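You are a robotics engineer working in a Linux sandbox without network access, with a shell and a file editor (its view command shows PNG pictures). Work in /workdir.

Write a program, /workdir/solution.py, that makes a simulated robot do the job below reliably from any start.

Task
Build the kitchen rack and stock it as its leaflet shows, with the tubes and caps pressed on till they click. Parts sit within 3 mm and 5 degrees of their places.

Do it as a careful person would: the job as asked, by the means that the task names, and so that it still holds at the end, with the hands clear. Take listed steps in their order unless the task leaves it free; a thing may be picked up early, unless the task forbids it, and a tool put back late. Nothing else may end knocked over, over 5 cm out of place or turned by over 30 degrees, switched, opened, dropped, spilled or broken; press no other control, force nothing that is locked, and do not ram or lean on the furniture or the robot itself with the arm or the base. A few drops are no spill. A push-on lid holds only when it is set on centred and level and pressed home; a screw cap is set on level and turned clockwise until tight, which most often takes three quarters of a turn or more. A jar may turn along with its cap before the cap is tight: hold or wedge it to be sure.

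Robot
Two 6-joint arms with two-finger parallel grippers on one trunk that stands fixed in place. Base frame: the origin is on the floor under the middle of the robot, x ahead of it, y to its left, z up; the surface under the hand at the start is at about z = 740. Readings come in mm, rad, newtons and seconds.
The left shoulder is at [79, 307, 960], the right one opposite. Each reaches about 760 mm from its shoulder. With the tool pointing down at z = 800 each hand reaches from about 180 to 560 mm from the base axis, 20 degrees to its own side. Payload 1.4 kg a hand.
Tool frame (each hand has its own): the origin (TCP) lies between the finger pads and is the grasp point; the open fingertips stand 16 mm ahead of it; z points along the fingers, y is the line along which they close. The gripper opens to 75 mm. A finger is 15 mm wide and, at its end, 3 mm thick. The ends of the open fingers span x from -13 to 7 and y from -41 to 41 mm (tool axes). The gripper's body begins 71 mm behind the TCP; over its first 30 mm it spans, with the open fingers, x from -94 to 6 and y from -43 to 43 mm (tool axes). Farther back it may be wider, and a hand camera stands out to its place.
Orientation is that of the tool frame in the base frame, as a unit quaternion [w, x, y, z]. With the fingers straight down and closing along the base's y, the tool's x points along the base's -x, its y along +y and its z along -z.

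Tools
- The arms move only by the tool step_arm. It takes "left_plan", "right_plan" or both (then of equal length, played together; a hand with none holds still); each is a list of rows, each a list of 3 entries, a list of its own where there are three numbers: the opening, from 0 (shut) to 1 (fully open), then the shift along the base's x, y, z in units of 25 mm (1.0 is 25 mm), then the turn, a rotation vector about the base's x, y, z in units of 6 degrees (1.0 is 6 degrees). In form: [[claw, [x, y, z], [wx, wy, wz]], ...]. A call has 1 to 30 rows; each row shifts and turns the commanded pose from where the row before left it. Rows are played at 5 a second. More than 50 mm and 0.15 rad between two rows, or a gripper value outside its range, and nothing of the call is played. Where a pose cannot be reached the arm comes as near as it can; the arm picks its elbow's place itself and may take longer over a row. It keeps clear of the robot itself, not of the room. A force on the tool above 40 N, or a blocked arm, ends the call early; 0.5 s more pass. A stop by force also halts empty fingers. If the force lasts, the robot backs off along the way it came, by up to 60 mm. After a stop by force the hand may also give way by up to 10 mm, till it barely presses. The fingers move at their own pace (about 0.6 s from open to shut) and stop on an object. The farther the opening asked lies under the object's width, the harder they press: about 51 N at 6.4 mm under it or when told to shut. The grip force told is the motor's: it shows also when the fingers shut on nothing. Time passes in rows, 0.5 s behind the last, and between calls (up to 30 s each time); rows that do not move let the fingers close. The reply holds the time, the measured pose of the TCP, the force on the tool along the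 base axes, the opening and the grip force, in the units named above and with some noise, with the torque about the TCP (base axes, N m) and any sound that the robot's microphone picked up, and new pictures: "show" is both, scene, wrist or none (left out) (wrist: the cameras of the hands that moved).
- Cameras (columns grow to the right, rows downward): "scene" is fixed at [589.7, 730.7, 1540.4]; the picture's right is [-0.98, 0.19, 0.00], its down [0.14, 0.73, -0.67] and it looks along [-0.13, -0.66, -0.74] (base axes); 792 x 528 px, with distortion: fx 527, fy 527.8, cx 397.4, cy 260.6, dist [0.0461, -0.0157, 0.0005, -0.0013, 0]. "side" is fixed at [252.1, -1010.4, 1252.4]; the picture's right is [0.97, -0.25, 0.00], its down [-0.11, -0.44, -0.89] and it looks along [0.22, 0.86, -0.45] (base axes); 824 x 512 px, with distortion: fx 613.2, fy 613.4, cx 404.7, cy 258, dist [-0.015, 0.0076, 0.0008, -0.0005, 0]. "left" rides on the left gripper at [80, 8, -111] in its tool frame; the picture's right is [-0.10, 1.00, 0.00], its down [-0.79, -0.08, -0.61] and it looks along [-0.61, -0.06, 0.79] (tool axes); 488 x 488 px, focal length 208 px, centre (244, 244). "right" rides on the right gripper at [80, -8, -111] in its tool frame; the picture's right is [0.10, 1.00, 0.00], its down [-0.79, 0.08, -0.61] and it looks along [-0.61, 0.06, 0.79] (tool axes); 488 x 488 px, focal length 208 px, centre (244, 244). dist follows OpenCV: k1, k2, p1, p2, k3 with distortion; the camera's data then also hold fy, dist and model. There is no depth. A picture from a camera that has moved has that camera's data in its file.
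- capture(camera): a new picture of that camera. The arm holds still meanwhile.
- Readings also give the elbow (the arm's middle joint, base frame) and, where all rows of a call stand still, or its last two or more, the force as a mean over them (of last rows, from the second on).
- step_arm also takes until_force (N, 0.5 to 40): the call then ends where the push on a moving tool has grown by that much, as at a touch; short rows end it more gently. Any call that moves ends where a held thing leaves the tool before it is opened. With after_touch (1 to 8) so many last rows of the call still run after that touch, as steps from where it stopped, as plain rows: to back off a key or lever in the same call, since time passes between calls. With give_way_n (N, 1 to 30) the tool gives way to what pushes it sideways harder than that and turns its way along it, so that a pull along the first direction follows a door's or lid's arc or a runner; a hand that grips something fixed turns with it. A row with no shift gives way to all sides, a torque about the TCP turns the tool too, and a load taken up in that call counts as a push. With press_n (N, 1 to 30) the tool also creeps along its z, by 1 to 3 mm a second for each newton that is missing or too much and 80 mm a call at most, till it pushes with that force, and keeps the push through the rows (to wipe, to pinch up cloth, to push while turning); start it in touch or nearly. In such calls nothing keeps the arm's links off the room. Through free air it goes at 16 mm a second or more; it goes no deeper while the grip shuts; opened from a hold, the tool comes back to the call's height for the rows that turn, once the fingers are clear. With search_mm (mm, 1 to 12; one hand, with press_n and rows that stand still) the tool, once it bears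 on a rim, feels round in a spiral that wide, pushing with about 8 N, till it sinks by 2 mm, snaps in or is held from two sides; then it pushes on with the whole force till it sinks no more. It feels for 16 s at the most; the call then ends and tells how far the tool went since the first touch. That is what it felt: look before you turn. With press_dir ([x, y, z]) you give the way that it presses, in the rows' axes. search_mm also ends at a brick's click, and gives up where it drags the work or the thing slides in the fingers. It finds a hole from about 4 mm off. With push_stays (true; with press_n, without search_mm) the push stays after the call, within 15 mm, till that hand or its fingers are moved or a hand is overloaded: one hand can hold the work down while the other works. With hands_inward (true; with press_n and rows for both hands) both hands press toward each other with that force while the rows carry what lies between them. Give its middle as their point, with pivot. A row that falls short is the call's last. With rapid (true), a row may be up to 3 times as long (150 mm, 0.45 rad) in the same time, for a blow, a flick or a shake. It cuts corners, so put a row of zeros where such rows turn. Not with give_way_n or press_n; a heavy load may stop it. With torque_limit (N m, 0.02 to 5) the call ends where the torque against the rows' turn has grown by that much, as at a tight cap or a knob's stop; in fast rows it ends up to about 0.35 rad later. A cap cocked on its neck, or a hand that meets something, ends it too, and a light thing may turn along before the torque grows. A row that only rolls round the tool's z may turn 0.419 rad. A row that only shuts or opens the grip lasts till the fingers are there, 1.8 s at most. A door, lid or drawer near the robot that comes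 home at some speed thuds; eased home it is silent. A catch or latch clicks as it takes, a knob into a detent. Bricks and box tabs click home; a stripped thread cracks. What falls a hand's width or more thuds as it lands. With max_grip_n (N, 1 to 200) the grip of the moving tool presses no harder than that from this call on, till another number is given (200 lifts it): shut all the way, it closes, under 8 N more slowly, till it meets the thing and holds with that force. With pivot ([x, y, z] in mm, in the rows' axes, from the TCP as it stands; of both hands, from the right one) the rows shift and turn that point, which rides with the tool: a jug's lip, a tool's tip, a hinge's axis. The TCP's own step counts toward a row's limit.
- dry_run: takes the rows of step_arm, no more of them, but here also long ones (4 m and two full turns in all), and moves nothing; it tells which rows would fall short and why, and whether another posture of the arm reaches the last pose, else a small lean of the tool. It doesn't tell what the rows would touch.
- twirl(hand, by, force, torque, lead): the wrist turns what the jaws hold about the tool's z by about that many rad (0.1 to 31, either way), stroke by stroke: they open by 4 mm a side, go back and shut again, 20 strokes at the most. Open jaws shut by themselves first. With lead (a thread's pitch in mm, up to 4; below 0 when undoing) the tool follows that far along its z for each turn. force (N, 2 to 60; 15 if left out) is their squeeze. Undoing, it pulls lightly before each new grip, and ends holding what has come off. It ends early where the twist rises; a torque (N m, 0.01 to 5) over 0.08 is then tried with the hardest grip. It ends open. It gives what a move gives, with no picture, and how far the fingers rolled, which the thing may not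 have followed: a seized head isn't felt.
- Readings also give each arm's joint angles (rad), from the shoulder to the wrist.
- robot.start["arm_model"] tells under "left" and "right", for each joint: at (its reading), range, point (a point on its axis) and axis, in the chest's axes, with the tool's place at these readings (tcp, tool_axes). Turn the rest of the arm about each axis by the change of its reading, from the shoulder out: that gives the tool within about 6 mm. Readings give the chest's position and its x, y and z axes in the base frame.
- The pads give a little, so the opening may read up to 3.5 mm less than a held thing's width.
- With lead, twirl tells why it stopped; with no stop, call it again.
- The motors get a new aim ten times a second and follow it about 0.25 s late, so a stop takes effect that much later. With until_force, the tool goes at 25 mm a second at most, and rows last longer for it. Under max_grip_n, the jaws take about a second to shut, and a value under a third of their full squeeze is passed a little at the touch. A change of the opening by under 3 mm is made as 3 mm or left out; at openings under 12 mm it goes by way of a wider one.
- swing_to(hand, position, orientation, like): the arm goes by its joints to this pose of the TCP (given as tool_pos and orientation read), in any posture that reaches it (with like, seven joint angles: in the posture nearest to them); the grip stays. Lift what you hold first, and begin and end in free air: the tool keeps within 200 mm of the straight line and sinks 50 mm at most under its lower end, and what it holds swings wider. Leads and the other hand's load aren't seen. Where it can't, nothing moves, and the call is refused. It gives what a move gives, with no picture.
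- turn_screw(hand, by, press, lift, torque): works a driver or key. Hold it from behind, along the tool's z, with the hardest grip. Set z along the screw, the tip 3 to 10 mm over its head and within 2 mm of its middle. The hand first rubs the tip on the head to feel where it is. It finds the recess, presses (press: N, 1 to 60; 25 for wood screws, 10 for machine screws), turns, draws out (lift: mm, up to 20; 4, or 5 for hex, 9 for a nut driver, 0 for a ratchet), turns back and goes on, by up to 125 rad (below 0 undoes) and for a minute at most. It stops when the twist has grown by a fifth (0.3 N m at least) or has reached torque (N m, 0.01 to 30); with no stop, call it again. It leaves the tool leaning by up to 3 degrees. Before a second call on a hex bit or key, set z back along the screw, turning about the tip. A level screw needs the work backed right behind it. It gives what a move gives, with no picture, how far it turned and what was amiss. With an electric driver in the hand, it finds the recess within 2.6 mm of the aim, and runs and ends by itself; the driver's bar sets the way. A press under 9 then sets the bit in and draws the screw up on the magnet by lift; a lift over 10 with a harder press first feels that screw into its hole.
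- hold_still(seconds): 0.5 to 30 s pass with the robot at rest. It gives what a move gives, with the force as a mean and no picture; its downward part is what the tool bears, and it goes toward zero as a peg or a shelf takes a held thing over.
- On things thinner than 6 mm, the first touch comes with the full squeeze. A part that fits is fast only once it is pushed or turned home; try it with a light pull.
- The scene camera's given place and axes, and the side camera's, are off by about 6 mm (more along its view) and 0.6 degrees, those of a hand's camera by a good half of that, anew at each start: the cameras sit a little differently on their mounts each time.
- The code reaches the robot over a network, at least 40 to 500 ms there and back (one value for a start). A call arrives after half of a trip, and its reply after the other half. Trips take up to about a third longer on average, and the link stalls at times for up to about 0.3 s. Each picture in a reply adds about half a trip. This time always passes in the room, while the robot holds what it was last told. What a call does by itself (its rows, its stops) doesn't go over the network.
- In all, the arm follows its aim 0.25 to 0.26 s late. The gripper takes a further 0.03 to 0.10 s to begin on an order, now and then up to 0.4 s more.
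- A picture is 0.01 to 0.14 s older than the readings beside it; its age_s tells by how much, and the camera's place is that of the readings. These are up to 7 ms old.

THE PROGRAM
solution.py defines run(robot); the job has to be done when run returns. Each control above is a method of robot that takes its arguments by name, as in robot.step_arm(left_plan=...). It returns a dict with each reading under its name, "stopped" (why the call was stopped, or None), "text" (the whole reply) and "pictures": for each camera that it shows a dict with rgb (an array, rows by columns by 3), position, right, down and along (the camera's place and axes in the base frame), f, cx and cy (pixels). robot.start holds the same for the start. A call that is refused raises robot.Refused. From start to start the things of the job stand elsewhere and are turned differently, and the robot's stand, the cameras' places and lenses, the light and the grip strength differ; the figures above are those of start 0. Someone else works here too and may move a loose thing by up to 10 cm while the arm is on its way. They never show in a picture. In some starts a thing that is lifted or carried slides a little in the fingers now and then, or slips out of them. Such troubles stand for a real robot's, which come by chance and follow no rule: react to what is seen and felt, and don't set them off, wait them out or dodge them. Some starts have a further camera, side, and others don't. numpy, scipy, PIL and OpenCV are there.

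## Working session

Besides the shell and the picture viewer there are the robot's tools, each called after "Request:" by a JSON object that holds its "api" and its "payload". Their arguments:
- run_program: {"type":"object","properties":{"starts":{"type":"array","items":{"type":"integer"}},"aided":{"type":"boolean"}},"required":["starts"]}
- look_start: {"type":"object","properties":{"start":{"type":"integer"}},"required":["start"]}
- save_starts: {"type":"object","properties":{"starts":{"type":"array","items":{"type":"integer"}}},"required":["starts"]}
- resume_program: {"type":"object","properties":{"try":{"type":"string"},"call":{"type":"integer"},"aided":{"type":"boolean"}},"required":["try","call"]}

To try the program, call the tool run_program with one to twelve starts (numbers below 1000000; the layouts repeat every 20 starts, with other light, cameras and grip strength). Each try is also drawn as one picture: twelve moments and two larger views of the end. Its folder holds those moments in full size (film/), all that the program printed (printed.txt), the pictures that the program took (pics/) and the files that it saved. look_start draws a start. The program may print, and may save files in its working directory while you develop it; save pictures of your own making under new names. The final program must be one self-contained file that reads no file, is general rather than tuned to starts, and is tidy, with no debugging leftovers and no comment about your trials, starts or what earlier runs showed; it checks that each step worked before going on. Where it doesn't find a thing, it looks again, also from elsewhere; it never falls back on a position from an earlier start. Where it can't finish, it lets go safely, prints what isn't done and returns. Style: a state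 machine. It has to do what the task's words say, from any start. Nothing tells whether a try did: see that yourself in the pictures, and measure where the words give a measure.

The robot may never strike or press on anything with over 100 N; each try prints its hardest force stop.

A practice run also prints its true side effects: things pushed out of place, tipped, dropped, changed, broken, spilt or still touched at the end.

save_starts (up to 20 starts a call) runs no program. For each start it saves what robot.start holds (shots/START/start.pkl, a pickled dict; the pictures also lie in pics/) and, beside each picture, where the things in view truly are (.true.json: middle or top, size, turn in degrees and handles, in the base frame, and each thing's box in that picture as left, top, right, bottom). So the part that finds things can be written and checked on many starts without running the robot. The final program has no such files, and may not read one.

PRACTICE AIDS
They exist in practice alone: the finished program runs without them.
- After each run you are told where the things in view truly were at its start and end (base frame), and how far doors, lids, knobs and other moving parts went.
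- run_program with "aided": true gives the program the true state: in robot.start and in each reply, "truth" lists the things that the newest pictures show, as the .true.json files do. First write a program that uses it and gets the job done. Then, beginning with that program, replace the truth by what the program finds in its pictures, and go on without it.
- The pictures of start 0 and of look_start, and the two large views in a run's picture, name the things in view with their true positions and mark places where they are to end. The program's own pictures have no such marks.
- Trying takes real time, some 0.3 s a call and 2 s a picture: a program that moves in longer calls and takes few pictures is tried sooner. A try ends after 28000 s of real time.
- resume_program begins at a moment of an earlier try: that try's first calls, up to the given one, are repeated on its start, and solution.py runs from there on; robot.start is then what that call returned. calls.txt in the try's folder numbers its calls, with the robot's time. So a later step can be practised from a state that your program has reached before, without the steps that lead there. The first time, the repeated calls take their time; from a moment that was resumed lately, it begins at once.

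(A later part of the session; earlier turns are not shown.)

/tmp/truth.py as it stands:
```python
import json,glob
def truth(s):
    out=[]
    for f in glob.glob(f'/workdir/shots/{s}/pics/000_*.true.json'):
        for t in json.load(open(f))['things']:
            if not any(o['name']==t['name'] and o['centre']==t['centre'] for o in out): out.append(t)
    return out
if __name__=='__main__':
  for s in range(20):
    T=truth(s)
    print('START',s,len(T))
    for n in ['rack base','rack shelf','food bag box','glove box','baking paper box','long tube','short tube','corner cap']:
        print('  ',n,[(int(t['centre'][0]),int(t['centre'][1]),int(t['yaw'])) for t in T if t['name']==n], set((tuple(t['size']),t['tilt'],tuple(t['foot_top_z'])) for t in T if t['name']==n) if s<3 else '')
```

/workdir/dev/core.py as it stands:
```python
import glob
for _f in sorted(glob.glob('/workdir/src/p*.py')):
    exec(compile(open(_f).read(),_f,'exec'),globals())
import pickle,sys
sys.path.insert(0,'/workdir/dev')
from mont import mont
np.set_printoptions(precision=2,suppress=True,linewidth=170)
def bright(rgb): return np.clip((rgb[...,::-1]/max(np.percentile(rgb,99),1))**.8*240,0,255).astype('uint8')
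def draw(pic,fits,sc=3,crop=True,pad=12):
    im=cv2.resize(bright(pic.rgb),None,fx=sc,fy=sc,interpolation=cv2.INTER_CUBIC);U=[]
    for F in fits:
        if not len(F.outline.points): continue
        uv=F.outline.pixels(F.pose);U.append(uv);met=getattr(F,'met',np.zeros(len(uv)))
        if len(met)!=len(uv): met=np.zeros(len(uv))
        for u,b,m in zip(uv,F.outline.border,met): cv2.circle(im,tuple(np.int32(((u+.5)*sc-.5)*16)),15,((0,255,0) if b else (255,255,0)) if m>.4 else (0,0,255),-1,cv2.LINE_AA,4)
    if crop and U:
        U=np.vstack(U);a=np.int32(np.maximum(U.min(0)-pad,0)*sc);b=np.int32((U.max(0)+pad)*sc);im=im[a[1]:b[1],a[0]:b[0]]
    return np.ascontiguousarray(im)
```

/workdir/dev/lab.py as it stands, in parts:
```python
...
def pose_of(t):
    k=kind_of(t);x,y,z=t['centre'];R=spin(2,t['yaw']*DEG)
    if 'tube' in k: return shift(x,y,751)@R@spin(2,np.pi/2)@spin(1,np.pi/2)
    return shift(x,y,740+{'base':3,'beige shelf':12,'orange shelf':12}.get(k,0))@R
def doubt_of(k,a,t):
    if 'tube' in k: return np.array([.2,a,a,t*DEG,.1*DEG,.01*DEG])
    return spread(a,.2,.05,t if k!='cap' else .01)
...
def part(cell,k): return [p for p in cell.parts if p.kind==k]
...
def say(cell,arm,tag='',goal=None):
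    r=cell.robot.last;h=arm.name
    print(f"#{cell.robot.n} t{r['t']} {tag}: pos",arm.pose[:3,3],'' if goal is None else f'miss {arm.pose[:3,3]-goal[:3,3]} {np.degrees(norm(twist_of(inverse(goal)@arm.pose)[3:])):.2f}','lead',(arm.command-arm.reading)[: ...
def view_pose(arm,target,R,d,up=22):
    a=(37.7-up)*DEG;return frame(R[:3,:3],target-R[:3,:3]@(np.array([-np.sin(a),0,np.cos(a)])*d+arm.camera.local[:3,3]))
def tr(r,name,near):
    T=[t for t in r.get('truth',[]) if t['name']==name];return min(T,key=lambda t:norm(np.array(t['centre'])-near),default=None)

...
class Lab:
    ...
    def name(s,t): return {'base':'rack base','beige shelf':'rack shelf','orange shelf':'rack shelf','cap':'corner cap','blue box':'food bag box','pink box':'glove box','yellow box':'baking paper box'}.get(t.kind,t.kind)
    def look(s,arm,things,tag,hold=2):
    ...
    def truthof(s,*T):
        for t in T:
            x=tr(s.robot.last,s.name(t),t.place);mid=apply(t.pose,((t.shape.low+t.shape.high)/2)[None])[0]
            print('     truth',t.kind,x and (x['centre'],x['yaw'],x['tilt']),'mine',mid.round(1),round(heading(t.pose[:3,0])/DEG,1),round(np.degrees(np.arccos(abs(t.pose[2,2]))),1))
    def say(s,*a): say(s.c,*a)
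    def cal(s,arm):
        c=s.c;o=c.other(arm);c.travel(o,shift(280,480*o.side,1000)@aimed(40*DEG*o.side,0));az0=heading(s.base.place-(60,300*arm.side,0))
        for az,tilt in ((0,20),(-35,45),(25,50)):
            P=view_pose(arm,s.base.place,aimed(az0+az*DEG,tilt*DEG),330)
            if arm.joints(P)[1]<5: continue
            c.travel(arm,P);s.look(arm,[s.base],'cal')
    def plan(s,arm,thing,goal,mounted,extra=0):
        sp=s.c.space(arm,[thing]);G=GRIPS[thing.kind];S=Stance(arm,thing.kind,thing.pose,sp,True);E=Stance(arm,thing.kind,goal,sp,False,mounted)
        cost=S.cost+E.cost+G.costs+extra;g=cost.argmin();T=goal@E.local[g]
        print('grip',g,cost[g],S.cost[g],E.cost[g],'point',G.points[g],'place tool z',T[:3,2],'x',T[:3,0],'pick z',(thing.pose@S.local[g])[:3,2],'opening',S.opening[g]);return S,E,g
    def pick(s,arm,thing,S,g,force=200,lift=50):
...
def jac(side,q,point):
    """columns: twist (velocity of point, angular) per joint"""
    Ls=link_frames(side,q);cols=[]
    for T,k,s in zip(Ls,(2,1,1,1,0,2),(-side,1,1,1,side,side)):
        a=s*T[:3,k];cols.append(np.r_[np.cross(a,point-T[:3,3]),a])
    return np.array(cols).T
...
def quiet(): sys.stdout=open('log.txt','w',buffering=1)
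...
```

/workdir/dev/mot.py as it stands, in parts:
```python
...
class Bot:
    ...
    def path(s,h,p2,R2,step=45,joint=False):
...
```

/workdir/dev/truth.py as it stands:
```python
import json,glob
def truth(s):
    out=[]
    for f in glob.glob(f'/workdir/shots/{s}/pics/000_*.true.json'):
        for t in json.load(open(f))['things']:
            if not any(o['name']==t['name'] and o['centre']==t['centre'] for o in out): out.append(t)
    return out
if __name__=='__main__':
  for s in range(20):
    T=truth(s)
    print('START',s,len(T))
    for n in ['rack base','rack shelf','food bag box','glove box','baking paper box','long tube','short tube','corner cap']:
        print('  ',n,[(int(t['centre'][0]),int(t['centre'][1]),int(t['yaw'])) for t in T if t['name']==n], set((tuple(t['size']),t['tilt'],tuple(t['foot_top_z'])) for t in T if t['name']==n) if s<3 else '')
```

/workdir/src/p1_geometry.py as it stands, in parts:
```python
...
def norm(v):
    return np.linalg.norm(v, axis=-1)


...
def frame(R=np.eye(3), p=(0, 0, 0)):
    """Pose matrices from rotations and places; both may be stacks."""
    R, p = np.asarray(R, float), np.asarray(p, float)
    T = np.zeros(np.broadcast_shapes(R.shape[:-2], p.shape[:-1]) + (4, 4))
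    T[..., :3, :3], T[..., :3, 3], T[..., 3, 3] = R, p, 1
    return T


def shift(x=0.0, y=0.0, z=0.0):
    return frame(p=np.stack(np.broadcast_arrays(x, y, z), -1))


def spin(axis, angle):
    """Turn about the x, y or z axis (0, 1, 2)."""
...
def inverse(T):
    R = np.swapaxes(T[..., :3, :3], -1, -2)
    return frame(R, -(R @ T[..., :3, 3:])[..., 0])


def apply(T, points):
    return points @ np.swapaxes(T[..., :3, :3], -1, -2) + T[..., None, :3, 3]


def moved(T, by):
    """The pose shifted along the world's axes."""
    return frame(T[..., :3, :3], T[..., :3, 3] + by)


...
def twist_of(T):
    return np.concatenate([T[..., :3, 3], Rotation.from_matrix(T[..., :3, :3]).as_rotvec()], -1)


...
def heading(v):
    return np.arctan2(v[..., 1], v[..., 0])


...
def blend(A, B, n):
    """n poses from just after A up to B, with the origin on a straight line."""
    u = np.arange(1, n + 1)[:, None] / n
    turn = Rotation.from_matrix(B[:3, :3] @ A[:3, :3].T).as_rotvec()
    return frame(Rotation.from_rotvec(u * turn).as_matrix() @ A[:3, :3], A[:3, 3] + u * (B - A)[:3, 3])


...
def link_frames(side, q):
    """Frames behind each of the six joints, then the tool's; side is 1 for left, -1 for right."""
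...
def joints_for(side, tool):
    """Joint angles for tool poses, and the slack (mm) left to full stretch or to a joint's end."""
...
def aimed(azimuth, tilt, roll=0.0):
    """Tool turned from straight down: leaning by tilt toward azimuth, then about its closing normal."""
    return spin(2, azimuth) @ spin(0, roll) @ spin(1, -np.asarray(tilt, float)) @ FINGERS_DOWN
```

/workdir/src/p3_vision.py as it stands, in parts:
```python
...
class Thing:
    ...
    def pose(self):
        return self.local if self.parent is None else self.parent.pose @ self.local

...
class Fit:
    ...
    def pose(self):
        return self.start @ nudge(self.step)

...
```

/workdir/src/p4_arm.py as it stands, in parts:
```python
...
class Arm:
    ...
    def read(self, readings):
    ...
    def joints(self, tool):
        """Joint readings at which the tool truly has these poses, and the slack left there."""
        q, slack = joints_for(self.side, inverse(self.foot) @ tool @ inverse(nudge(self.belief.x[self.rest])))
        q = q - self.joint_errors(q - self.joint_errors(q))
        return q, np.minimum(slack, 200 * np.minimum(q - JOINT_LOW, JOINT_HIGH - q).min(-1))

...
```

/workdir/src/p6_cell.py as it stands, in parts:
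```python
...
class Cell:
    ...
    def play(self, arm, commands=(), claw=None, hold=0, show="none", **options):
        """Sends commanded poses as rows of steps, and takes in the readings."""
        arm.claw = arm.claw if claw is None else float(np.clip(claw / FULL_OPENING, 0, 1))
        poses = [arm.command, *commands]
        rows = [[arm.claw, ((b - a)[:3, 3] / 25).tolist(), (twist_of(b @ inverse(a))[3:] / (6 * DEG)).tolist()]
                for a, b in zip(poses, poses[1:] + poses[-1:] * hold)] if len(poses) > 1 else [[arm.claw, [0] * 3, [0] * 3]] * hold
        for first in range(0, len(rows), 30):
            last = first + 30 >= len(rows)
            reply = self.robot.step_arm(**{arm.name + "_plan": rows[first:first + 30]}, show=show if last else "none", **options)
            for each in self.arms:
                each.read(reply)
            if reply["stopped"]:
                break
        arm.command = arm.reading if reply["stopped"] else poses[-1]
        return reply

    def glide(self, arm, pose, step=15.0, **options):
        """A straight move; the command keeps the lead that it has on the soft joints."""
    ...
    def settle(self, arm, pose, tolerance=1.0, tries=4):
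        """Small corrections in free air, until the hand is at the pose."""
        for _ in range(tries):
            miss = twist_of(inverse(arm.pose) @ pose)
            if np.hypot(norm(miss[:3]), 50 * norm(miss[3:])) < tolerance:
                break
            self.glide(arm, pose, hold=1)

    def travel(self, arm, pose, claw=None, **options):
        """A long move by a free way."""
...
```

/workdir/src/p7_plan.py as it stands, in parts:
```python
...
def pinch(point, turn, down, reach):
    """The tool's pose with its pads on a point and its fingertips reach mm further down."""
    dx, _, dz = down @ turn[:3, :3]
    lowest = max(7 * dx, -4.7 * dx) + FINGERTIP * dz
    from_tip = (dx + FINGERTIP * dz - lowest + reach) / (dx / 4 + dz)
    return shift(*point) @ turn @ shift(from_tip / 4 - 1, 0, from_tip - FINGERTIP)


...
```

Request:
{"api": "run_program", "payload": {"starts": [9], "aided": true}}

```text
start 9: the program crashed; ended at 86 s after 47 calls; force stops 0; side effects: none; picture: runs/014_start9/film.png
truly, at the start (base frame, mm): rack base middle [551.0, 110.0, 757.0], turned -90.0 degrees; rack shelf middle [688.0, 509.0, 762.0], turned -10.0 degrees; rack shelf middle [662.0, -160.0, 762.0], turned -87.0 degrees; food bag box middle [487.0, 489.0, 765.0], turned -85.0 degrees; glove box middle [333.0, 38.0, 758.0], turned -2.0 degrees; baking paper box middle [689.0, 132.0, 760.0], turned 100.0 degrees; long tube middle [244.0, 342.0, 751.0], turned -140.0 degrees; short tube middle [446.0, -218.0, 751.0], turned -107.0 degrees; corner cap middle [620.0, 373.0, 750.0], turned -171.0 degrees; long tube middle [379.0, 355.0, 751.0], turned 177.0 degrees; short tube middle [344.0, 190.0, 751.0], turned 92.0 degrees; corner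 cap middle [523.0, -81.0, 750.0], turned -121.0 degrees; long tube middle [226.0, 402.0, 751.0], turned 57.0 degrees; short tube middle [422.0, -298.0, 751.0], turned 43.0 degrees; corner cap middle [303.0, -40.0, 750.0], turned -55.0 degrees; long tube middle [259.0, 140.0, 751.0], turned -141.0 degrees
truly, at the end (base frame, mm): rack base middle [540.0, 109.0, 757.0], turned -90.0 degrees; rack shelf middle [688.0, 509.0, 762.0], turned -10.0 degrees; rack shelf middle [662.0, -160.0, 762.0], turned -87.0 degrees; food bag box middle [487.0, 489.0, 765.0], turned -85.0 degrees; glove box middle [333.0, 38.0, 758.0], turned -2.0 degrees; baking paper box middle [690.0, 132.0, 760.0], turned 100.0 degrees; long tube middle [244.0, 342.0, 751.0], turned -140.0 degrees; short tube middle [446.0, -218.0, 751.0], turned -107.0 degrees; corner cap middle [620.0, 373.0, 750.0], turned -171.0 degrees; long tube middle [379.0, 355.0, 751.0], turned 177.0 degrees; short tube middle [344.0, 190.0, 751.0], turned 92.0 degrees; corner cap middle [523.0, -81.0, 750.0], turned -121.0 degrees; long tube middle [226.0, 402.0, 751.0], turned 57.0 degrees; short tube middle [422.0, -298.0, 751.0], turned 43.0 degrees; corner cap middle [303.0, -40.0, 750.0], turned -55.0 degrees; long tube middle [259.0, 140.0, 751.0], turned -141.0 degrees
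Traceback (most recent call last):
  File "solution.py", line 32, in run
    S,E,g=b.plan(L,box,goal,False);b.pick(L,box,S,g,force=8)
                                   ~~~~~~^^^^^^^^^^^^^^^^^^^
  File "/workdir/dev/lab.py", line 74, in pick
    c.travel(arm,moved(thing.pose@S.local[g],Z*45),claw=S.opening[g]);s.look(arm,[thing],'hover')
    ~~~~~~~~^^^^^^^^^^^^^^^^^^^^^^^^^^^^^^^^^^^^^^^^^^^^^^^^^^^^^^^^^
  File "/workdir/src/p6_cell.py", line 63, in travel
    raise Trouble(f"no free way for the {arm.name} arm")
core.Trouble: no free way for the left arm
```

```bash
cd /workdir; cut -c1-190 runs/014_start9/log.txt
```

```text
  look cal base q0.90 s1.7 [-4.3 -2.2 -8.7] [-2.   2.7 -0.4] |
  look cal base q0.84 s0.9 [-3.  -0.8  0.7] [ 0.   0.2 -0. ] |
grip 30 4.661332405482932 2.9897754638052456 1.6715569416776868 point [ 0. 74. 13.] place tool z [ 0.   -0.5  -0.87] x [-0.    0.87 -0.5 ] pick z [-0.    0.5  -0.87] opening 20.0
  look hover base q0.83 s2.3 [-1.3 -1.9  4.8] [-0.4  0.4  0.2] |
  look near base q0.82 s2.5 [ 1.4 -1.5 -1. ] [-0.6 -0.2  0.1] |
     truth base ([551.0, 110.0, 757.0], -90.0, 0) mine [551.6 109.8 759. ] -89.6 0.0
#15 t26.0 settled: pos [477.59 103.36 764.15] miss [-0.02 -0.   -2.2 ] 0.10 lead [-2.82 -1.   -0.34] F [7.9 5.3 2.1] w 19.8 g 0.0  
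#16 t27.4 shut: pos [477.6  103.43 764.37] miss [-0.01  0.07 -1.99] 0.18 lead [-2.92 -1.   -0.54] F [-3.43 -2.74  0.36] w 2.5 g 53.8  
  look lifted base q0.34 s3.4 [2.4 0.  0.2] [ 0.9 -3.3  0.5] |
     truth base ([541.0, 109.0, 757.0], -90.0, 0) mine [552.2 109.8 832.7] 89.9 0.8
#18 t30.7 lifted: pos [478.19 103.95 837.54]  lead [0.5 0.5 0.1] F [-3.89 -3.23  0.82] w 0.0 g 41.5  
force [-2.8, -3.0, 0.5]
  look above base q0.25 s4.0 [ 0.4 -1.   4.6] [-1.1 -1.8 -0.2] |
     truth base ([541.0, 109.0, 757.0], -90.0, 0) mine [ 271.9 -250.2  801.4] -89.4 1.2
  look low base q0.25 s3.5 [-1.4  0.1 -3.8] [ 0.9  0.1 -0.8] |
#25 t49.4 down: pos [ 349.44 -244.74  765.24] miss [ 0.44 -0.66  0.88] 0.49 lead [3.63 0.81 0.78] F [ 0.6 -0.7  1.5] w 0.0 g 41.7  
MOVED base {'name': 'rack base', 'centre': [541.0, 109.0, 757.0], 'size': [230.0, 150.0, 35.0], 'yaw': -90.0, 'tilt': 0, 'foot_top_z': [740.0, 775.0]}
  look released base q0.00 s0.0 [0. 0. 0.] [0. 0. 0.] |
     truth base ([541.0, 109.0, 757.0], -90.0, 0) mine [541. 109. 759.] -90.0 0.0
  look far yellow box q0.88 s1.1 [-1.9  2.7 -5.8] [ 0.7  1.4 -0.2] |
  look far yellow box q0.78 s2.2 [-2.1 -6.9  0.7] [-0.   0.7 -0.8] |
     truth yellow box ([689.0, 132.0, 760.0], 100.0, 0) mine [689.2 132.6 760. ] 98.8 0.0
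slack 51.29188832313997
  look hover yellow box q0.77 s1.5 [-2.4  0.3  0. ] [-0.   0.1  0.4] |
#37 t71.7 touch: pos [679.95 163.91 798.36] miss [ 2.29 -0.2   2.46] 0.52 lead [-0.12 -0.42 -4.79] F [-4.4  2.   2.6] w 0.0 g 40.6  
#38 t72.6 pressed: pos [680.52 163.71 797.13] miss [ 2.86 -0.4   1.23] 0.79 lead [-11.58   2.17 -16.43] F [-6.7  1.9  5.2] w 0.0 g 40.5  
#39 t74.2 dragged: pos [659.47 168.4  795.68] miss [-18.2    4.28  -0.22] 1.23 lead [-14.48   3.44 -15.95] F [ 6.1 -2.   4. ] w 0.0 g 39.8  
     truth yellow box ([690.0, 132.0, 760.0], 100.0, 0) mine [689.3 132.5 760. ] 98.4 0.0
#40 t75.8 dragged: pos [618.96 176.89 777.22] miss [-58.71  12.78 -18.68] 3.40 lead [2.44 0.41 3.01] F [ 6.5 -1.4 -3.1] w 0.0 g 40.9  
     truth yellow box ([690.0, 132.0, 760.0], 100.0, 0) mine [689.3 132.5 760. ] 98.4 0.0
#41 t77.4 dragged: pos [594.39 182.57 777.69] miss [-83.28  18.46 -18.21] 3.80 lead [3.59 0.57 2.95] F [ 6.2 -0.9 -3.2] w 0.0 g 40.3  
     truth yellow box ([690.0, 132.0, 760.0], 100.0, 0) mine [689.3 132.5 760. ] 98.4 0.0
#42 t78.5 pressed: pos [591.36 183.8  774.59] miss [-86.3   19.68 -21.31] 4.40 lead [-1.03  1.1  -1.37] F [ 3.  -0.8 -1.9] w 0.0 g 40.4  
#43 t80.0 dragged: pos [562.49 190.93 769.81] miss [-115.17   26.81  -26.09] 6.02 lead [3.87 0.53 3.37] F [ 5.8 -1.1 -2.9] w 0.0 g 40.3  
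     truth yellow box ([690.0, 132.0, 760.0], 100.0, 0) mine [689.3 132.5 760. ] 98.4 0.0
#44 t81.7 dragged: pos [540.04 197.38 771.57] miss [-137.62   33.27  -24.33] 5.91 lead [3.19 0.44 2.27] F [ 5.3 -1.4 -1.9] w 0.0 g 40.5  
     truth yellow box ([690.0, 132.0, 760.0], 100.0, 0) mine [689.3 132.5 760. ] 98.4 0.0
#45 t83.3 dragged: pos [517.01 203.65 772.03] miss [-160.66   39.53  -23.87] 5.92 lead [3.12 0.44 2.45] F [ 4.6 -1.8 -3.7] w 0.0 g 40.3  
     truth yellow box ([690.0, 132.0, 760.0], 100.0, 0) mine [689.3 132.5 760. ] 98.4 0.0
  look after yellow box q0.84 s2.0 [-0.2  0.7 -3.3] [ 0.2 -0.6  0.3] |
     truth yellow box ([690.0, 132.0, 760.0], 100.0, 0) mine [689.5 132.5 760. ] 98.8 0.0
grip 0 inf inf inf point [ 0.  0. 26.] place tool z [0. 0. 0.] x [0. 0. 0.] pick z [0. 0. 0.] opening 0.0
```

```bash
cd /workdir/runs/014_start9; ls . film pics | head -70 | tr '\n' ' '; python3 -c "
import cv2,numpy as np
a=[cv2.imread(f'm{i:02d}.png') for i in (4,5)]
cv2.imwrite('/tmp/v.png',np.hstack([cv2.resize(x[100:720,100:900],None,fx=.8,fy=.8) for x in a]))"
```

```text
.: calls.txt film film.png log.txt m.png m01.png m02.png m03.png m04.png m05.png m06.png m07.png m08.png m09.png m10.png m11.png m12.png pics printed.txt solution.py  film: 00_0s.png 01_7s.png 02_19s.png 03_25s.png 04_31s.png 05_40s.png 06_52s.png 07_61s.png 08_68s.png 09_74s.png 10_86s.png 11_86s.png  pics: 000_left.json 000_left.png 000_right.json 000_right.png 000_scene.json 000_scene.png 000_side.json 000_side.png 004_right.json 004_right.png 006_right.json 006_right.png 009_right.json 009_right.png 013_right.json 013_right.png 022_right.json 022_right.png 028_right.json 028_right.png 031_right.json 031_right.png 036_right.json 036_right.png 040_left.json 040_left.png 042_left.json 042_left.png 045_left.json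 045_left.png 049_left.json 049_left.png 051_left.json 
```

View /tmp/v.png

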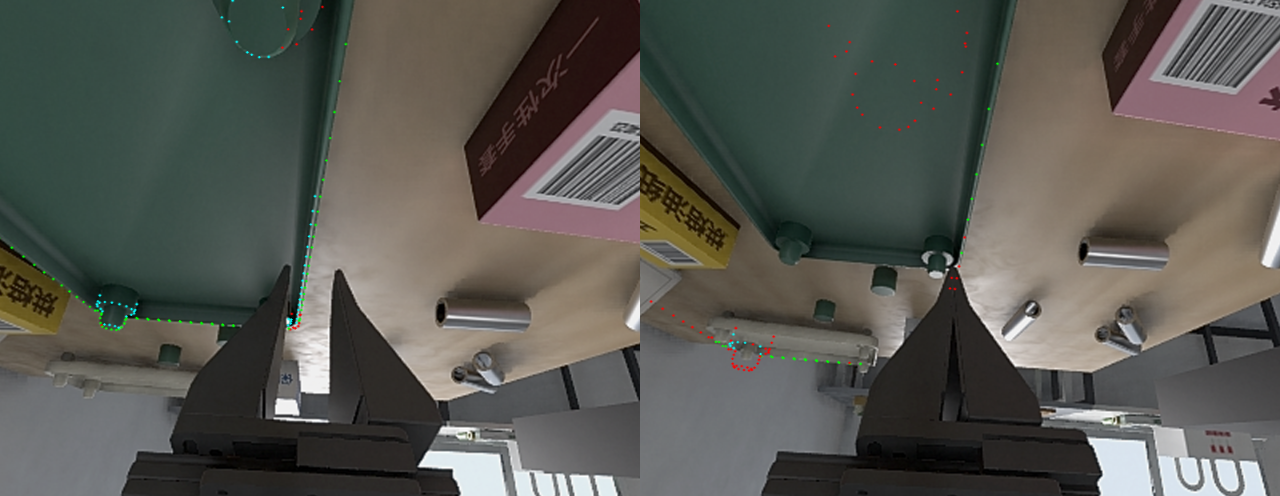

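```bash
cd /workdir; cat >> dev/lab.py <<'E'
def trial(b,arm,thing,local,opening,tag,force=200,lifts=(10,25,45,80)):
    c=b.c;print('=====',tag,'slack',arm.joints(thing.pose@local)[1])
    c.travel(arm,moved(thing.pose@local,Z*45),claw=opening);b.look(arm,[thing],'hover')
    c.glide(arm,moved(thing.pose@local,Z*25));b.look(arm,[thing],'near')
    P=thing.pose@local;c.glide(arm,moved(P,Z*5),hold=1);c.glide(arm,P,hold=1);c.settle(arm,P,1.2,2)
    c.play(arm,claw=0,hold=3 if force==200 else 7,max_grip_n=force);b.say(arm,'shut',P);cmd=arm.command
    for h in lifts:
        c.play(arm,blend(arm.command,moved(cmd,Z*h),4),hold=3,show='wrist');x=tr(b.robot.last,b.name(thing),thing.place)
        print('   lift',h,'z',round(arm.pose[2,3]-P[2,3],1),'w',arm.opening,'F',arm.force,'M',b.robot.last[arm.name+'_torque'],x and (x['centre'],x['yaw'],x['tilt'],x['foot_top_z']),b.robot.last.get('heard',''))
    c.play(arm,blend(arm.command,cmd,8),hold=1);c.play(arm,claw=opening,hold=2);c.glide(arm,moved(arm.pose,Z*50),show='wrist')
    x=tr(b.robot.last,b.name(thing),thing.place);print('   after',x and (x['centre'],x['yaw'],x['tilt']))
    if x:
        P=pose_of(x)
        if P[:3,0]@thing.pose[:3,0]<0: P=P@spin(2,np.pi)
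        thing.put(P,doubt_of(thing.kind,3,2))
E
cat > solution.py <<'E'
import sys
sys.path.insert(0,'/workdir/dev')
from lab import *
def run(robot):
    quiet();b=Lab(robot);c=b.c;L,R=c.arms;base=b.base;robot=b.robot;b.cal(L)
    def best(*locs):
        locs=[l@f for l in locs for f in HALF_TURN];return max(locs,key=lambda l:L.joints(base.pose@l)[1])
    trial(b,L,base,best(pinch((0,-74,13),aimed(0,0),-Z,7.5)),20,'wall vertical')
    az=heading(np.array([-97,-57.]))+np.pi/2
    trial(b,L,base,best(pinch((-97,-57,26),aimed(az,0),-Z,6.5)),34,'peg vertical')
    az=-135*DEG+np.pi/2
    trial(b,L,base,best(pinch((-99.7,-59.7,13),aimed(az,0),-Z,7.5)),50,'collar vertical')
    trial(b,L,base,pinch((0,-74,13),aimed(0,45*DEG),-Z,7.5),20,'wall 45')
E
```

```text
(no output)
```

Request:
{"api": "run_program", "payload": {"starts": [9], "aided": true}}

```text
start 9: the program ran to its end; ended at 120 s after 67 calls; force stops 0; side effects: none; picture: runs/015_start9/film.png
truly, at the start (base frame, mm): rack base middle [551.0, 110.0, 757.0], turned -90.0 degrees; rack shelf middle [688.0, 509.0, 762.0], turned -10.0 degrees; rack shelf middle [662.0, -160.0, 762.0], turned -87.0 degrees; food bag box middle [487.0, 489.0, 765.0], turned -85.0 degrees; glove box middle [333.0, 38.0, 758.0], turned -2.0 degrees; baking paper box middle [689.0, 132.0, 760.0], turned 100.0 degrees; long tube middle [244.0, 342.0, 751.0], turned -140.0 degrees; short tube middle [446.0, -218.0, 751.0], turned -107.0 degrees; corner cap middle [620.0, 373.0, 750.0], turned -171.0 degrees; long tube middle [379.0, 355.0, 751.0], turned 177.0 degrees; short tube middle [344.0, 190.0, 751.0], turned 92.0 degrees; corner cap middle [523.0, -81.0, 750.0], turned -121.0 degrees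; long tube middle [226.0, 402.0, 751.0], turned 57.0 degrees; short tube middle [422.0, -298.0, 751.0], turned 43.0 degrees; corner cap middle [303.0, -40.0, 750.0], turned -55.0 degrees; long tube middle [259.0, 140.0, 751.0], turned -141.0 degrees
truly, at the end (base frame, mm): rack base middle [545.0, 113.0, 757.0], turned -91.0 degrees; rack shelf middle [688.0, 509.0, 762.0], turned -10.0 degrees; rack shelf middle [662.0, -160.0, 762.0], turned -87.0 degrees; food bag box middle [487.0, 489.0, 765.0], turned -85.0 degrees; glove box middle [333.0, 38.0, 758.0], turned -2.0 degrees; baking paper box middle [689.0, 132.0, 760.0], turned 100.0 degrees; long tube middle [244.0, 342.0, 751.0], turned -140.0 degrees; short tube middle [446.0, -218.0, 751.0], turned -107.0 degrees; corner cap middle [620.0, 373.0, 750.0], turned -171.0 degrees; long tube middle [379.0, 355.0, 751.0], turned 177.0 degrees; short tube middle [344.0, 190.0, 751.0], turned 92.0 degrees; corner cap middle [523.0, -81.0, 750.0], turned -121.0 degrees; long tube middle [226.0, 402.0, 751.0], turned 57.0 degrees; short tube middle [422.0, -298.0, 751.0], turned 43.0 degrees; corner cap middle [303.0, -40.0, 750.0], turned -55.0 degrees; long tube middle [259.0, 140.0, 751.0], turned -141.0 degrees
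```

```bash
cd /workdir; grep -v "  look" runs/015_start9/log.txt | cut -c1-170
```

```text
===== wall vertical slack 51.38542135324508
#16 t30.6 shut: pos [478.1  111.5  764.82] miss [0.14 0.03 0.32] 0.17 lead [ 0.59 -1.1  -3.62] F [-1.95  0.64  3.97] w 2.5 g 54.0  
   lift 10 z 2.4 w 2.5 F [ 5.7 -3.2 -3.5] M [0.05, 0.02, 0.0] ([552.0, 109.0, 758.0], -90.0, 0, [740.0, 776.0]) 
   lift 25 z 16.0 w 2.5 F [ 0.8 -0.5 -4.5] M [-0.01, 0.08, 0.0] ([549.0, 109.0, 771.0], -90.0, 1, [752.0, 790.0]) 
   lift 45 z 36.2 w 2.5 F [ 0.8  0.2 -5. ] M [0.0, 0.08, -0.04] ([550.0, 109.0, 791.0], -90.0, 1, [771.0, 810.0]) 
   lift 80 z 72.4 w 2.5 F [ 0.   1.1 -3.7] M [0.03, 0.07, -0.03] ([551.0, 108.0, 827.0], -90.0, 1, [808.0, 846.0]) 
   after ([549.0, 109.0, 757.0], -90.0, 0)
===== peg vertical slack 52.86993769196971
#30 t56.2 shut: pos [493.54 207.86 779.27] miss [0.16 0.41 0.78] 0.16 lead [ 0.58  0.75 -2.85] F [ 2.85 -0.11  4.53] w 13.9 g 53.4  
   lift 10 z 2.9 w 13.9 F [ 0.5 -0.4 -4.2] M [-0.02, 0.05, 0.03] ([548.0, 111.0, 758.0], -90.0, 0, [740.0, 777.0]) 
   lift 25 z 17.7 w 13.9 F [ 1.5  0.3 -4.7] M [0.09, 0.07, 0.01] ([547.0, 113.0, 772.0], -90.0, 1, [752.0, 791.0]) 
   lift 45 z 37.2 w 13.9 F [ 0.7 -1.  -4.1] M [0.13, 0.06, -0.06] ([547.0, 113.0, 791.0], -90.0, 1, [771.0, 811.0]) 
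   lift 80 z 73.3 w 13.9 F [ 0.   0.  -4.3] M [0.09, 0.07, 0.04] ([548.0, 113.0, 827.0], -90.0, 1, [807.0, 847.0]) 
   after ([547.0, 113.0, 757.0], -90.0, 0)
===== collar vertical slack 68.65342781680619
#44 t78.5 shut: pos [486.56 214.3  764.55] miss [-2.04  0.17  0.06] 0.64 lead [ 0.59  0.   -3.28] F [-5.07  1.21  4.42] w 37.8 g 54.0  
   lift 10 z 2.7 w 37.8 F [ 0.3  0.2 -4.4] M [0.06, 0.02, -0.03] ([547.0, 113.0, 758.0], -90.0, 0, [740.0, 777.0]) 
   lift 25 z 17.8 w 37.8 F [ 0.3  0.7 -5.3] M [0.16, 0.08, -0.01] ([546.0, 114.0, 772.0], -90.0, 1, [752.0, 792.0]) 
   lift 45 z 37.4 w 37.8 F [-0.2  0.1 -4. ] M [0.12, 0.07, 0.0] ([546.0, 114.0, 792.0], -90.0, 1, [772.0, 811.0]) 
   lift 80 z 72.5 w 37.8 F [ 1.1 -0.5 -3.7] M [0.09, 0.03, -0.03] ([545.0, 114.0, 827.0], -90.0, 1, [807.0, 846.0]) 
   after ([546.0, 113.0, 757.0], -90.0, 0)
===== wall 45 slack 126.00195666554038
#60 t106.9 shut: pos [472.56 121.04 765.34] miss [ 0.86 -0.99  0.55] 0.41 lead [ 0.56  1.18 -2.21] F [1.59 0.53 2.84] w 2.5 g 54.1  
   lift 10 z 4.9 w 2.5 F [ 3.3  0.4 -4.7] M [-0.04, 0.04, 0.0] ([545.0, 114.0, 759.0], -91.0, 1, [740.0, 779.0]) 
   lift 25 z 19.9 w 2.5 F [ 1.1  0.5 -4.6] M [-0.09, 0.1, 0.01] ([543.0, 114.0, 773.0], -91.0, 1, [753.0, 794.0]) 
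   lift 45 z 39.6 w 2.5 F [-0.2 -0.4 -5.1] M [-0.08, 0.09, -0.03] ([543.0, 114.0, 793.0], -91.0, 1, [773.0, 813.0]) 
   lift 80 z 75.8 w 2.5 F [-0.3 -0.8 -4.5] M [-0.06, 0.11, -0.01] ([544.0, 114.0, 829.0], -91.0, 1, [808.0, 849.0]) 
   after ([545.0, 113.0, 757.0], -91.0, 0)
```

```bash
cd /workdir; cat > solution.py <<'E'
import sys
sys.path.insert(0,'/workdir/dev')
from lab import *
K=np.array([300,320,300,15,15,15.])
def run(robot):
    quiet();b=Lab(robot);c=b.c;L,R=c.arms;base=b.base;robot=b.robot;b.cal(L)
    goal=shift(290,640,743)@spin(2,-np.pi/2);goal=shift(270,560,743)@spin(2,-np.pi/2)
    S,E,g=b.plan(L,base,goal,False);b.pick(L,base,S,g,lift=70)
    T=lambda h:moved(goal@E.turn[g]@inverse(base.local),Z*h)
    c.travel(L,T(45));b.look(L,[base],'above');b.truthof(base)
    c.glide(L,T(10));b.look(L,[base],'low');c.glide(L,T(-1),hold=1);b.say(L,'down',T(0))
    P=base.pose;c.play(L,claw=20,hold=2);L.held=None;base.put(goal@E.turn[g],doubt_of('base',3,2))
    c.glide(L,moved(L.pose,Z*60));b.look(L,[base],'released');b.truthof(base)
    box=part(c,'yellow box')[0];az=heading(box.place-(60,300,0))
    c.travel(L,view_pose(L,box.place,aimed(az,20*DEG),330),claw=0);b.look(L,[box],'far')
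    c.travel(L,view_pose(L,box.place,aimed(az,45*DEG),260));b.look(L,[box],'far');b.truthof(box)
    def lead(cmd,F):
        q=joints_for(1,cmd)[0];return link_frames(1,q+jac(1,q,apply(cmd,np.array([[7,0,16.]]))[0])[:3].T@F/1000/K)[-1]
    for tag,off,F,roll,dz in (('top 9',8,9,0,0),('top 14',8,14,0,0),('hook',36,2,1,-6),('hook',36,2,1,-6)):
        out=box.pose[:3,1]*np.sign(box.pose[0,1])
        at=apply(box.pose,np.array([[25,0,40.],[-25,0,40]]));at=at[norm(at-(60,300,0)).argmin()]+out*off+Z*dz;az=heading(at-(60,300,0))
        if roll:
            Rr=aimed(az,58*DEG)@spin(2,-np.pi/2);P=frame(Rr[:3,:3],at-Rr[:3,:3]@(1,0,16))
        else:
            Rr=aimed(az,48*DEG);P=frame(Rr[:3,:3],at-Rr[:3,:3]@(7,0,16))
        print('=====',tag,'slack',L.joints(P)[1])
        c.travel(L,moved(P,Z*30));b.look(L,[box],'hover');c.glide(L,moved(P,Z*8));c.glide(L,P,hold=1);b.say(L,'touch',P)
        cmd=L.command;d=-np.array([np.cos(az),np.sin(az),0]);F=-Z*F
        c.play(L,[lead(cmd,F/2),lead(cmd,F)],hold=1);b.say(L,'pressed',P)
        for i in range(2 if roll else 1):
            rows=[lead(moved(cmd,d*5*k),F) for k in range(1,6)];cmd=moved(cmd,d*25)
            c.play(L,rows,hold=1,show='wrist');b.say(L,'dragged',P);b.truthof(box)
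        c.play(L,[cmd,moved(cmd,Z*20),moved(cmd,Z*50)],hold=1,show='wrist');b.truthof(box)
        x=tr(robot.last,b.name(box),box.place);box.put(pose_of(x),doubt_of('box',3,2));b.look(L,[box],'after')
    goal=shift(450,200,740)@spin(2,-np.pi/4)
    S,E,g=b.plan(L,box,goal,False);b.pick(L,box,S,g,force=8)
    c.play(L,hold=10,show='wrist');b.look(L,[box],'held');b.truthof(box)
    for f in (15,25):
        c.play(L,claw=0,hold=7,max_grip_n=f);b.say(L,f'grip {f}')
    T=lambda h:moved(goal@E.turn[g]@inverse(box.local),Z*h)
    c.glide(L,T(10));b.look(L,[box],'low');c.glide(L,T(-1),hold=1);b.say(L,'down',T(0));c.play(L,claw=75,hold=2);L.held=None;box.put(goal@E.turn[g],doubt_of('box',3,2))
    c.glide(L,moved(L.pose,Z*60));b.look(L,[box],'released');b.truthof(box)
E
```

```text
(no output)
```

Request:
{"api": "run_program", "payload": {"starts": [19], "aided": true}}

```text
start 19: the program crashed; ended at 65 s after 31 calls; force stops 0; side effects: none; picture: runs/016_start19/film.png
truly, at the start (base frame, mm): rack base middle [550.0, 193.0, 757.0], turned -85.0 degrees; rack shelf middle [657.0, 464.0, 762.0], turned -88.0 degrees; rack shelf middle [711.0, -222.0, 762.0], turned -157.0 degrees; food bag box middle [521.0, 464.0, 765.0], turned -88.0 degrees; glove box middle [501.0, -206.0, 758.0], turned 68.0 degrees; baking paper box middle [709.0, 182.0, 760.0], turned -87.0 degrees; long tube middle [375.0, 156.0, 751.0], turned 14.0 degrees; short tube middle [410.0, -13.0, 751.0], turned 120.0 degrees; corner cap middle [438.0, 324.0, 750.0], turned -92.0 degrees; long tube middle [279.0, 521.0, 751.0], turned -129.0 degrees; short tube middle [376.0, -127.0, 751.0], turned -61.0 degrees; corner cap middle [432.0, 420.0, 750.0],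 turned -169.0 degrees; long tube middle [382.0, 276.0, 751.0], turned -153.0 degrees; short tube middle [356.0, -307.0, 751.0], turned 64.0 degrees; corner cap middle [420.0, 494.0, 750.0], turned 49.0 degrees; long tube middle [292.0, 306.0, 751.0], turned -49.0 degrees
truly, at the end (base frame, mm): rack base middle [278.0, 558.0, 773.0], turned -94.0 degrees; rack shelf middle [657.0, 464.0, 762.0], turned -88.0 degrees; rack shelf middle [711.0, -222.0, 762.0], turned -157.0 degrees; food bag box middle [521.0, 464.0, 765.0], turned -88.0 degrees; glove box middle [501.0, -206.0, 758.0], turned 68.0 degrees; baking paper box middle [709.0, 182.0, 760.0], turned -87.0 degrees; long tube middle [375.0, 156.0, 751.0], turned 14.0 degrees; short tube middle [410.0, -13.0, 751.0], turned 120.0 degrees; corner cap middle [438.0, 324.0, 750.0], turned -92.0 degrees; long tube middle [281.0, 523.0, 751.0], turned 51.0 degrees; short tube middle [376.0, -127.0, 751.0], turned -61.0 degrees; corner cap middle [432.0, 420.0, 750.0], turned -169.0 degrees; long tube middle [382.0, 276.0, 751.0], turned -153.0 degrees; short tube middle [356.0, -307.0, 751.0], turned 64.0 degrees; corner cap middle [420.0, 494.0, 750.0], turned 49.0 degrees; long tube middle [292.0, 306.0, 751.0], turned -49.0 degrees
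Traceback (most recent call last):
  File "solution.py", line 16, in run
    c.travel(L,view_pose(L,box.place,aimed(az,45*DEG),260));b.look(L,[box],'far');b.truthof(box)
    ~~~~~~~~^^^^^^^^^^^^^^^^^^^^^^^^^^^^^^^^^^^^^^^^^^^^^^^
  File "/workdir/src/p6_cell.py", line 72, in travel
    return self.play(arm, tools[1:][rows], **options)
           ~~~~~~~~~^^^^^^^^^^^^^^^^^^^^^^^^^^^^^^^^^
  File "/workdir/src/p6_cell.py", line 32, in play
    reply = self.robot.step_arm(**{arm.name + "_plan": rows[first:first + 30]}, show=show if last else "none", **options)
  File "/workdir/dev/lab.py", line 28, in g
    r=f(**kw);s.n+=1;s.last=r;s.log.append((k,kw,r));return r
Refused: row 1 steps farther than a row can; nothing moved
```

```bash
cd /workdir; grep -v "  look" runs/016_start19/log.txt | cut -c1-170
```

```text
grip 0 0.0 0.0 0.0 point [ 0. 74. 13.] place tool z [-0.   -0.34 -0.94] x [-0.   -0.94  0.34] pick z [ 0.03 -0.34 -0.94] opening 20.0
     truth base ([550.0, 193.0, 757.0], -85.0, 0) mine [553.  192.8 759. ] -85.2 0.0
#17 t36.0 settled: pos [481.78 188.33 765.67] miss [ 2.76 -1.26  0.02] 0.86 lead [-1.12  2.66  0.28] F [-2.5 -0.2 -0.7] w 20.5 g 0.2  
#18 t37.7 shut: pos [480.42 188.36 765.9 ] miss [ 1.4  -1.22  0.25] 0.51 lead [ 0.08  2.56 -0.12] F [ 4.    0.29 -0.07] w 2.5 g 57.8  
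     truth base ([548.0, 195.0, 820.0], -85.0, 1) mine [551.2 195.  823.3] 94.8 0.9
#20 t41.1 lifted: pos [477.39 190.38 830.63]  lead [2.47 0.48 4.63] F [ 0.66 -0.04 -4.6 ] w 2.5 g 58.4  
     truth base ([273.0, 561.0, 798.0], -90.0, 1) mine [272.  563.5 803. ] 90.3 1.3
#25 t53.5 down: pos [189.97 551.79 775.99] miss [-6.01 -9.75 10.21] 3.76 lead [  7.36  13.27 -20.01] F [-7.   8.5 23. ] w 3.6 g 58.3  
     truth base ([278.0, 558.0, 773.0], -94.0, 8) mine [272.1 557.8 759. ] 90.2 0.0
```

View /workdir/runs/016_start19/film.png

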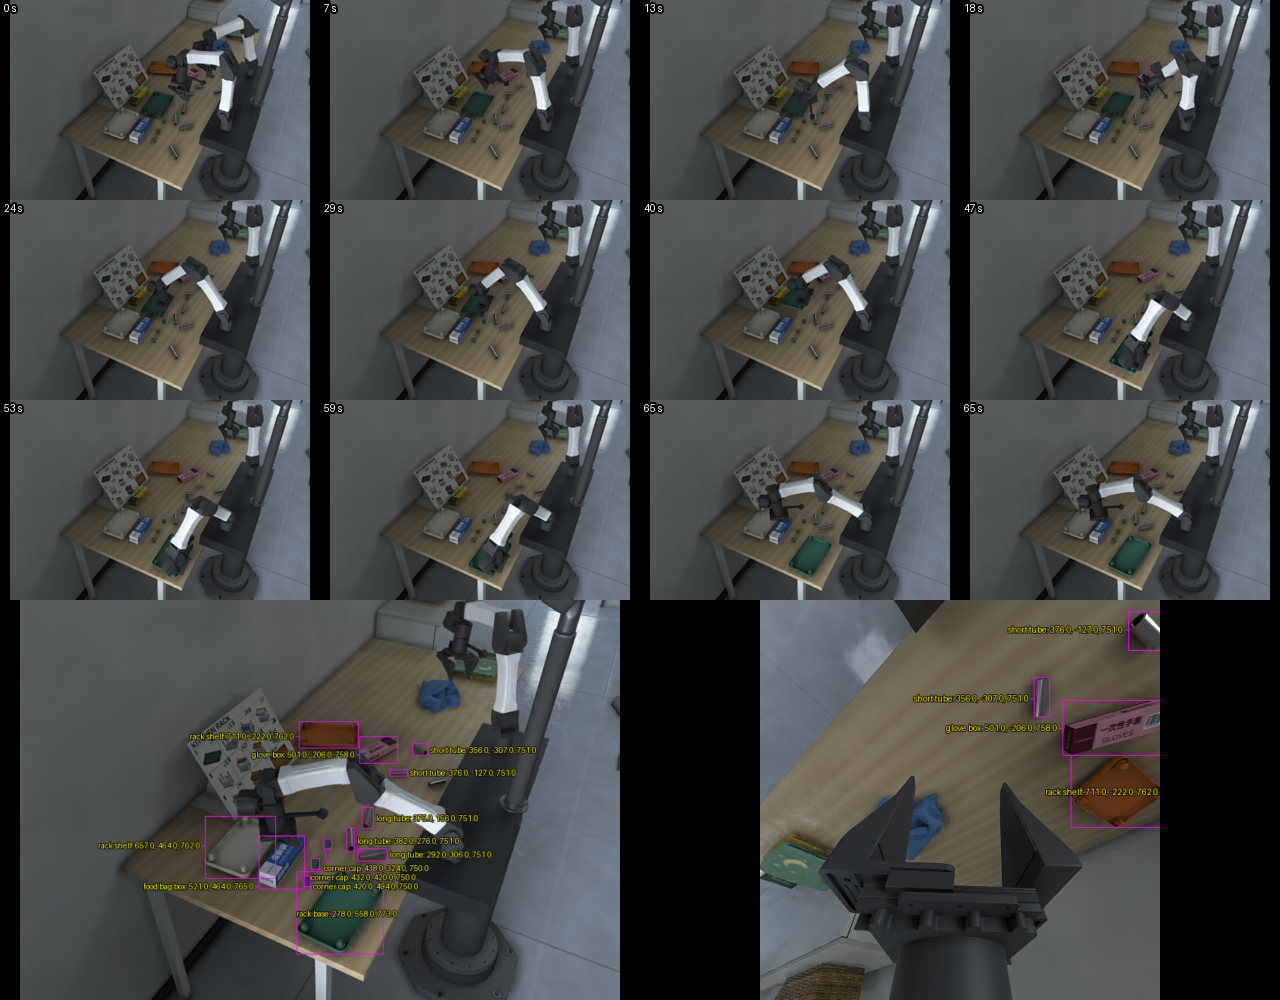

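```bash
cd /workdir; python3 - <<'E'
s=open('src/p6_cell.py').read()
s=s.replace('''        poses = [arm.command, *commands]
''','''        poses = [arm.command]
        for pose in commands:
            way = twist_of(inverse(poses[-1]) @ pose)
            poses += list(blend(poses[-1], pose, int(max(norm(way[:3]) / 48, norm(way[3:]) / 0.145)) + 1))
''')
open('src/p6_cell.py','w').write(s)
s=open('solution.py').read()
s=s.replace("goal=shift(290,640,743)@spin(2,-np.pi/2);goal=shift(270,560,743)","goal=shift(255,20,743)")
open('solution.py','w').write(s)
E
```

```text
(no output)
```

Request:
{"api": "run_program", "payload": {"starts": [19], "aided": true}}

```text
start 19: the program ran to its end; ended at 184 s after 91 calls; force stops 0; side effects: none; picture: runs/017_start19/film.png
truly, at the start (base frame, mm): rack base middle [550.0, 193.0, 757.0], turned -85.0 degrees; rack shelf middle [657.0, 464.0, 762.0], turned -88.0 degrees; rack shelf middle [711.0, -222.0, 762.0], turned -157.0 degrees; food bag box middle [521.0, 464.0, 765.0], turned -88.0 degrees; glove box middle [501.0, -206.0, 758.0], turned 68.0 degrees; baking paper box middle [709.0, 182.0, 760.0], turned -87.0 degrees; long tube middle [375.0, 156.0, 751.0], turned 14.0 degrees; short tube middle [410.0, -13.0, 751.0], turned 120.0 degrees; corner cap middle [438.0, 324.0, 750.0], turned -92.0 degrees; long tube middle [279.0, 521.0, 751.0], turned -129.0 degrees; short tube middle [376.0, -127.0, 751.0], turned -61.0 degrees; corner cap middle [432.0, 420.0, 750.0], turned -169.0 degrees; long tube middle [382.0, 276.0, 751.0], turned -153.0 degrees; short tube middle [356.0, -307.0, 751.0], turned 64.0 degrees; corner cap middle [420.0, 494.0, 750.0], turned 49.0 degrees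; long tube middle [292.0, 306.0, 751.0], turned -49.0 degrees
truly, at the end (base frame, mm): rack base middle [256.0, 22.0, 757.0], turned 91.0 degrees; rack shelf middle [657.0, 464.0, 762.0], turned -88.0 degrees; rack shelf middle [711.0, -222.0, 762.0], turned -157.0 degrees; food bag box middle [521.0, 464.0, 765.0], turned -88.0 degrees; glove box middle [501.0, -206.0, 758.0], turned 68.0 degrees; baking paper box middle [452.0, 202.0, 760.0], turned -46.0 degrees; long tube middle [375.0, 156.0, 751.0], turned 14.0 degrees; short tube middle [410.0, -13.0, 751.0], turned 120.0 degrees; corner cap middle [438.0, 324.0, 750.0], turned -92.0 degrees; long tube middle [279.0, 521.0, 751.0], turned -129.0 degrees; short tube middle [376.0, -127.0, 751.0], turned -61.0 degrees; corner cap middle [432.0, 420.0, 750.0], turned -169.0 degrees; long tube middle [341.0, 259.0, 751.0], turned -155.0 degrees; short tube middle [356.0, -307.0, 751.0], turned 64.0 degrees; corner cap middle [420.0, 494.0, 750.0], turned 49.0 degrees; long tube middle [292.0, 306.0, 751.0], turned -49.0 degrees
```

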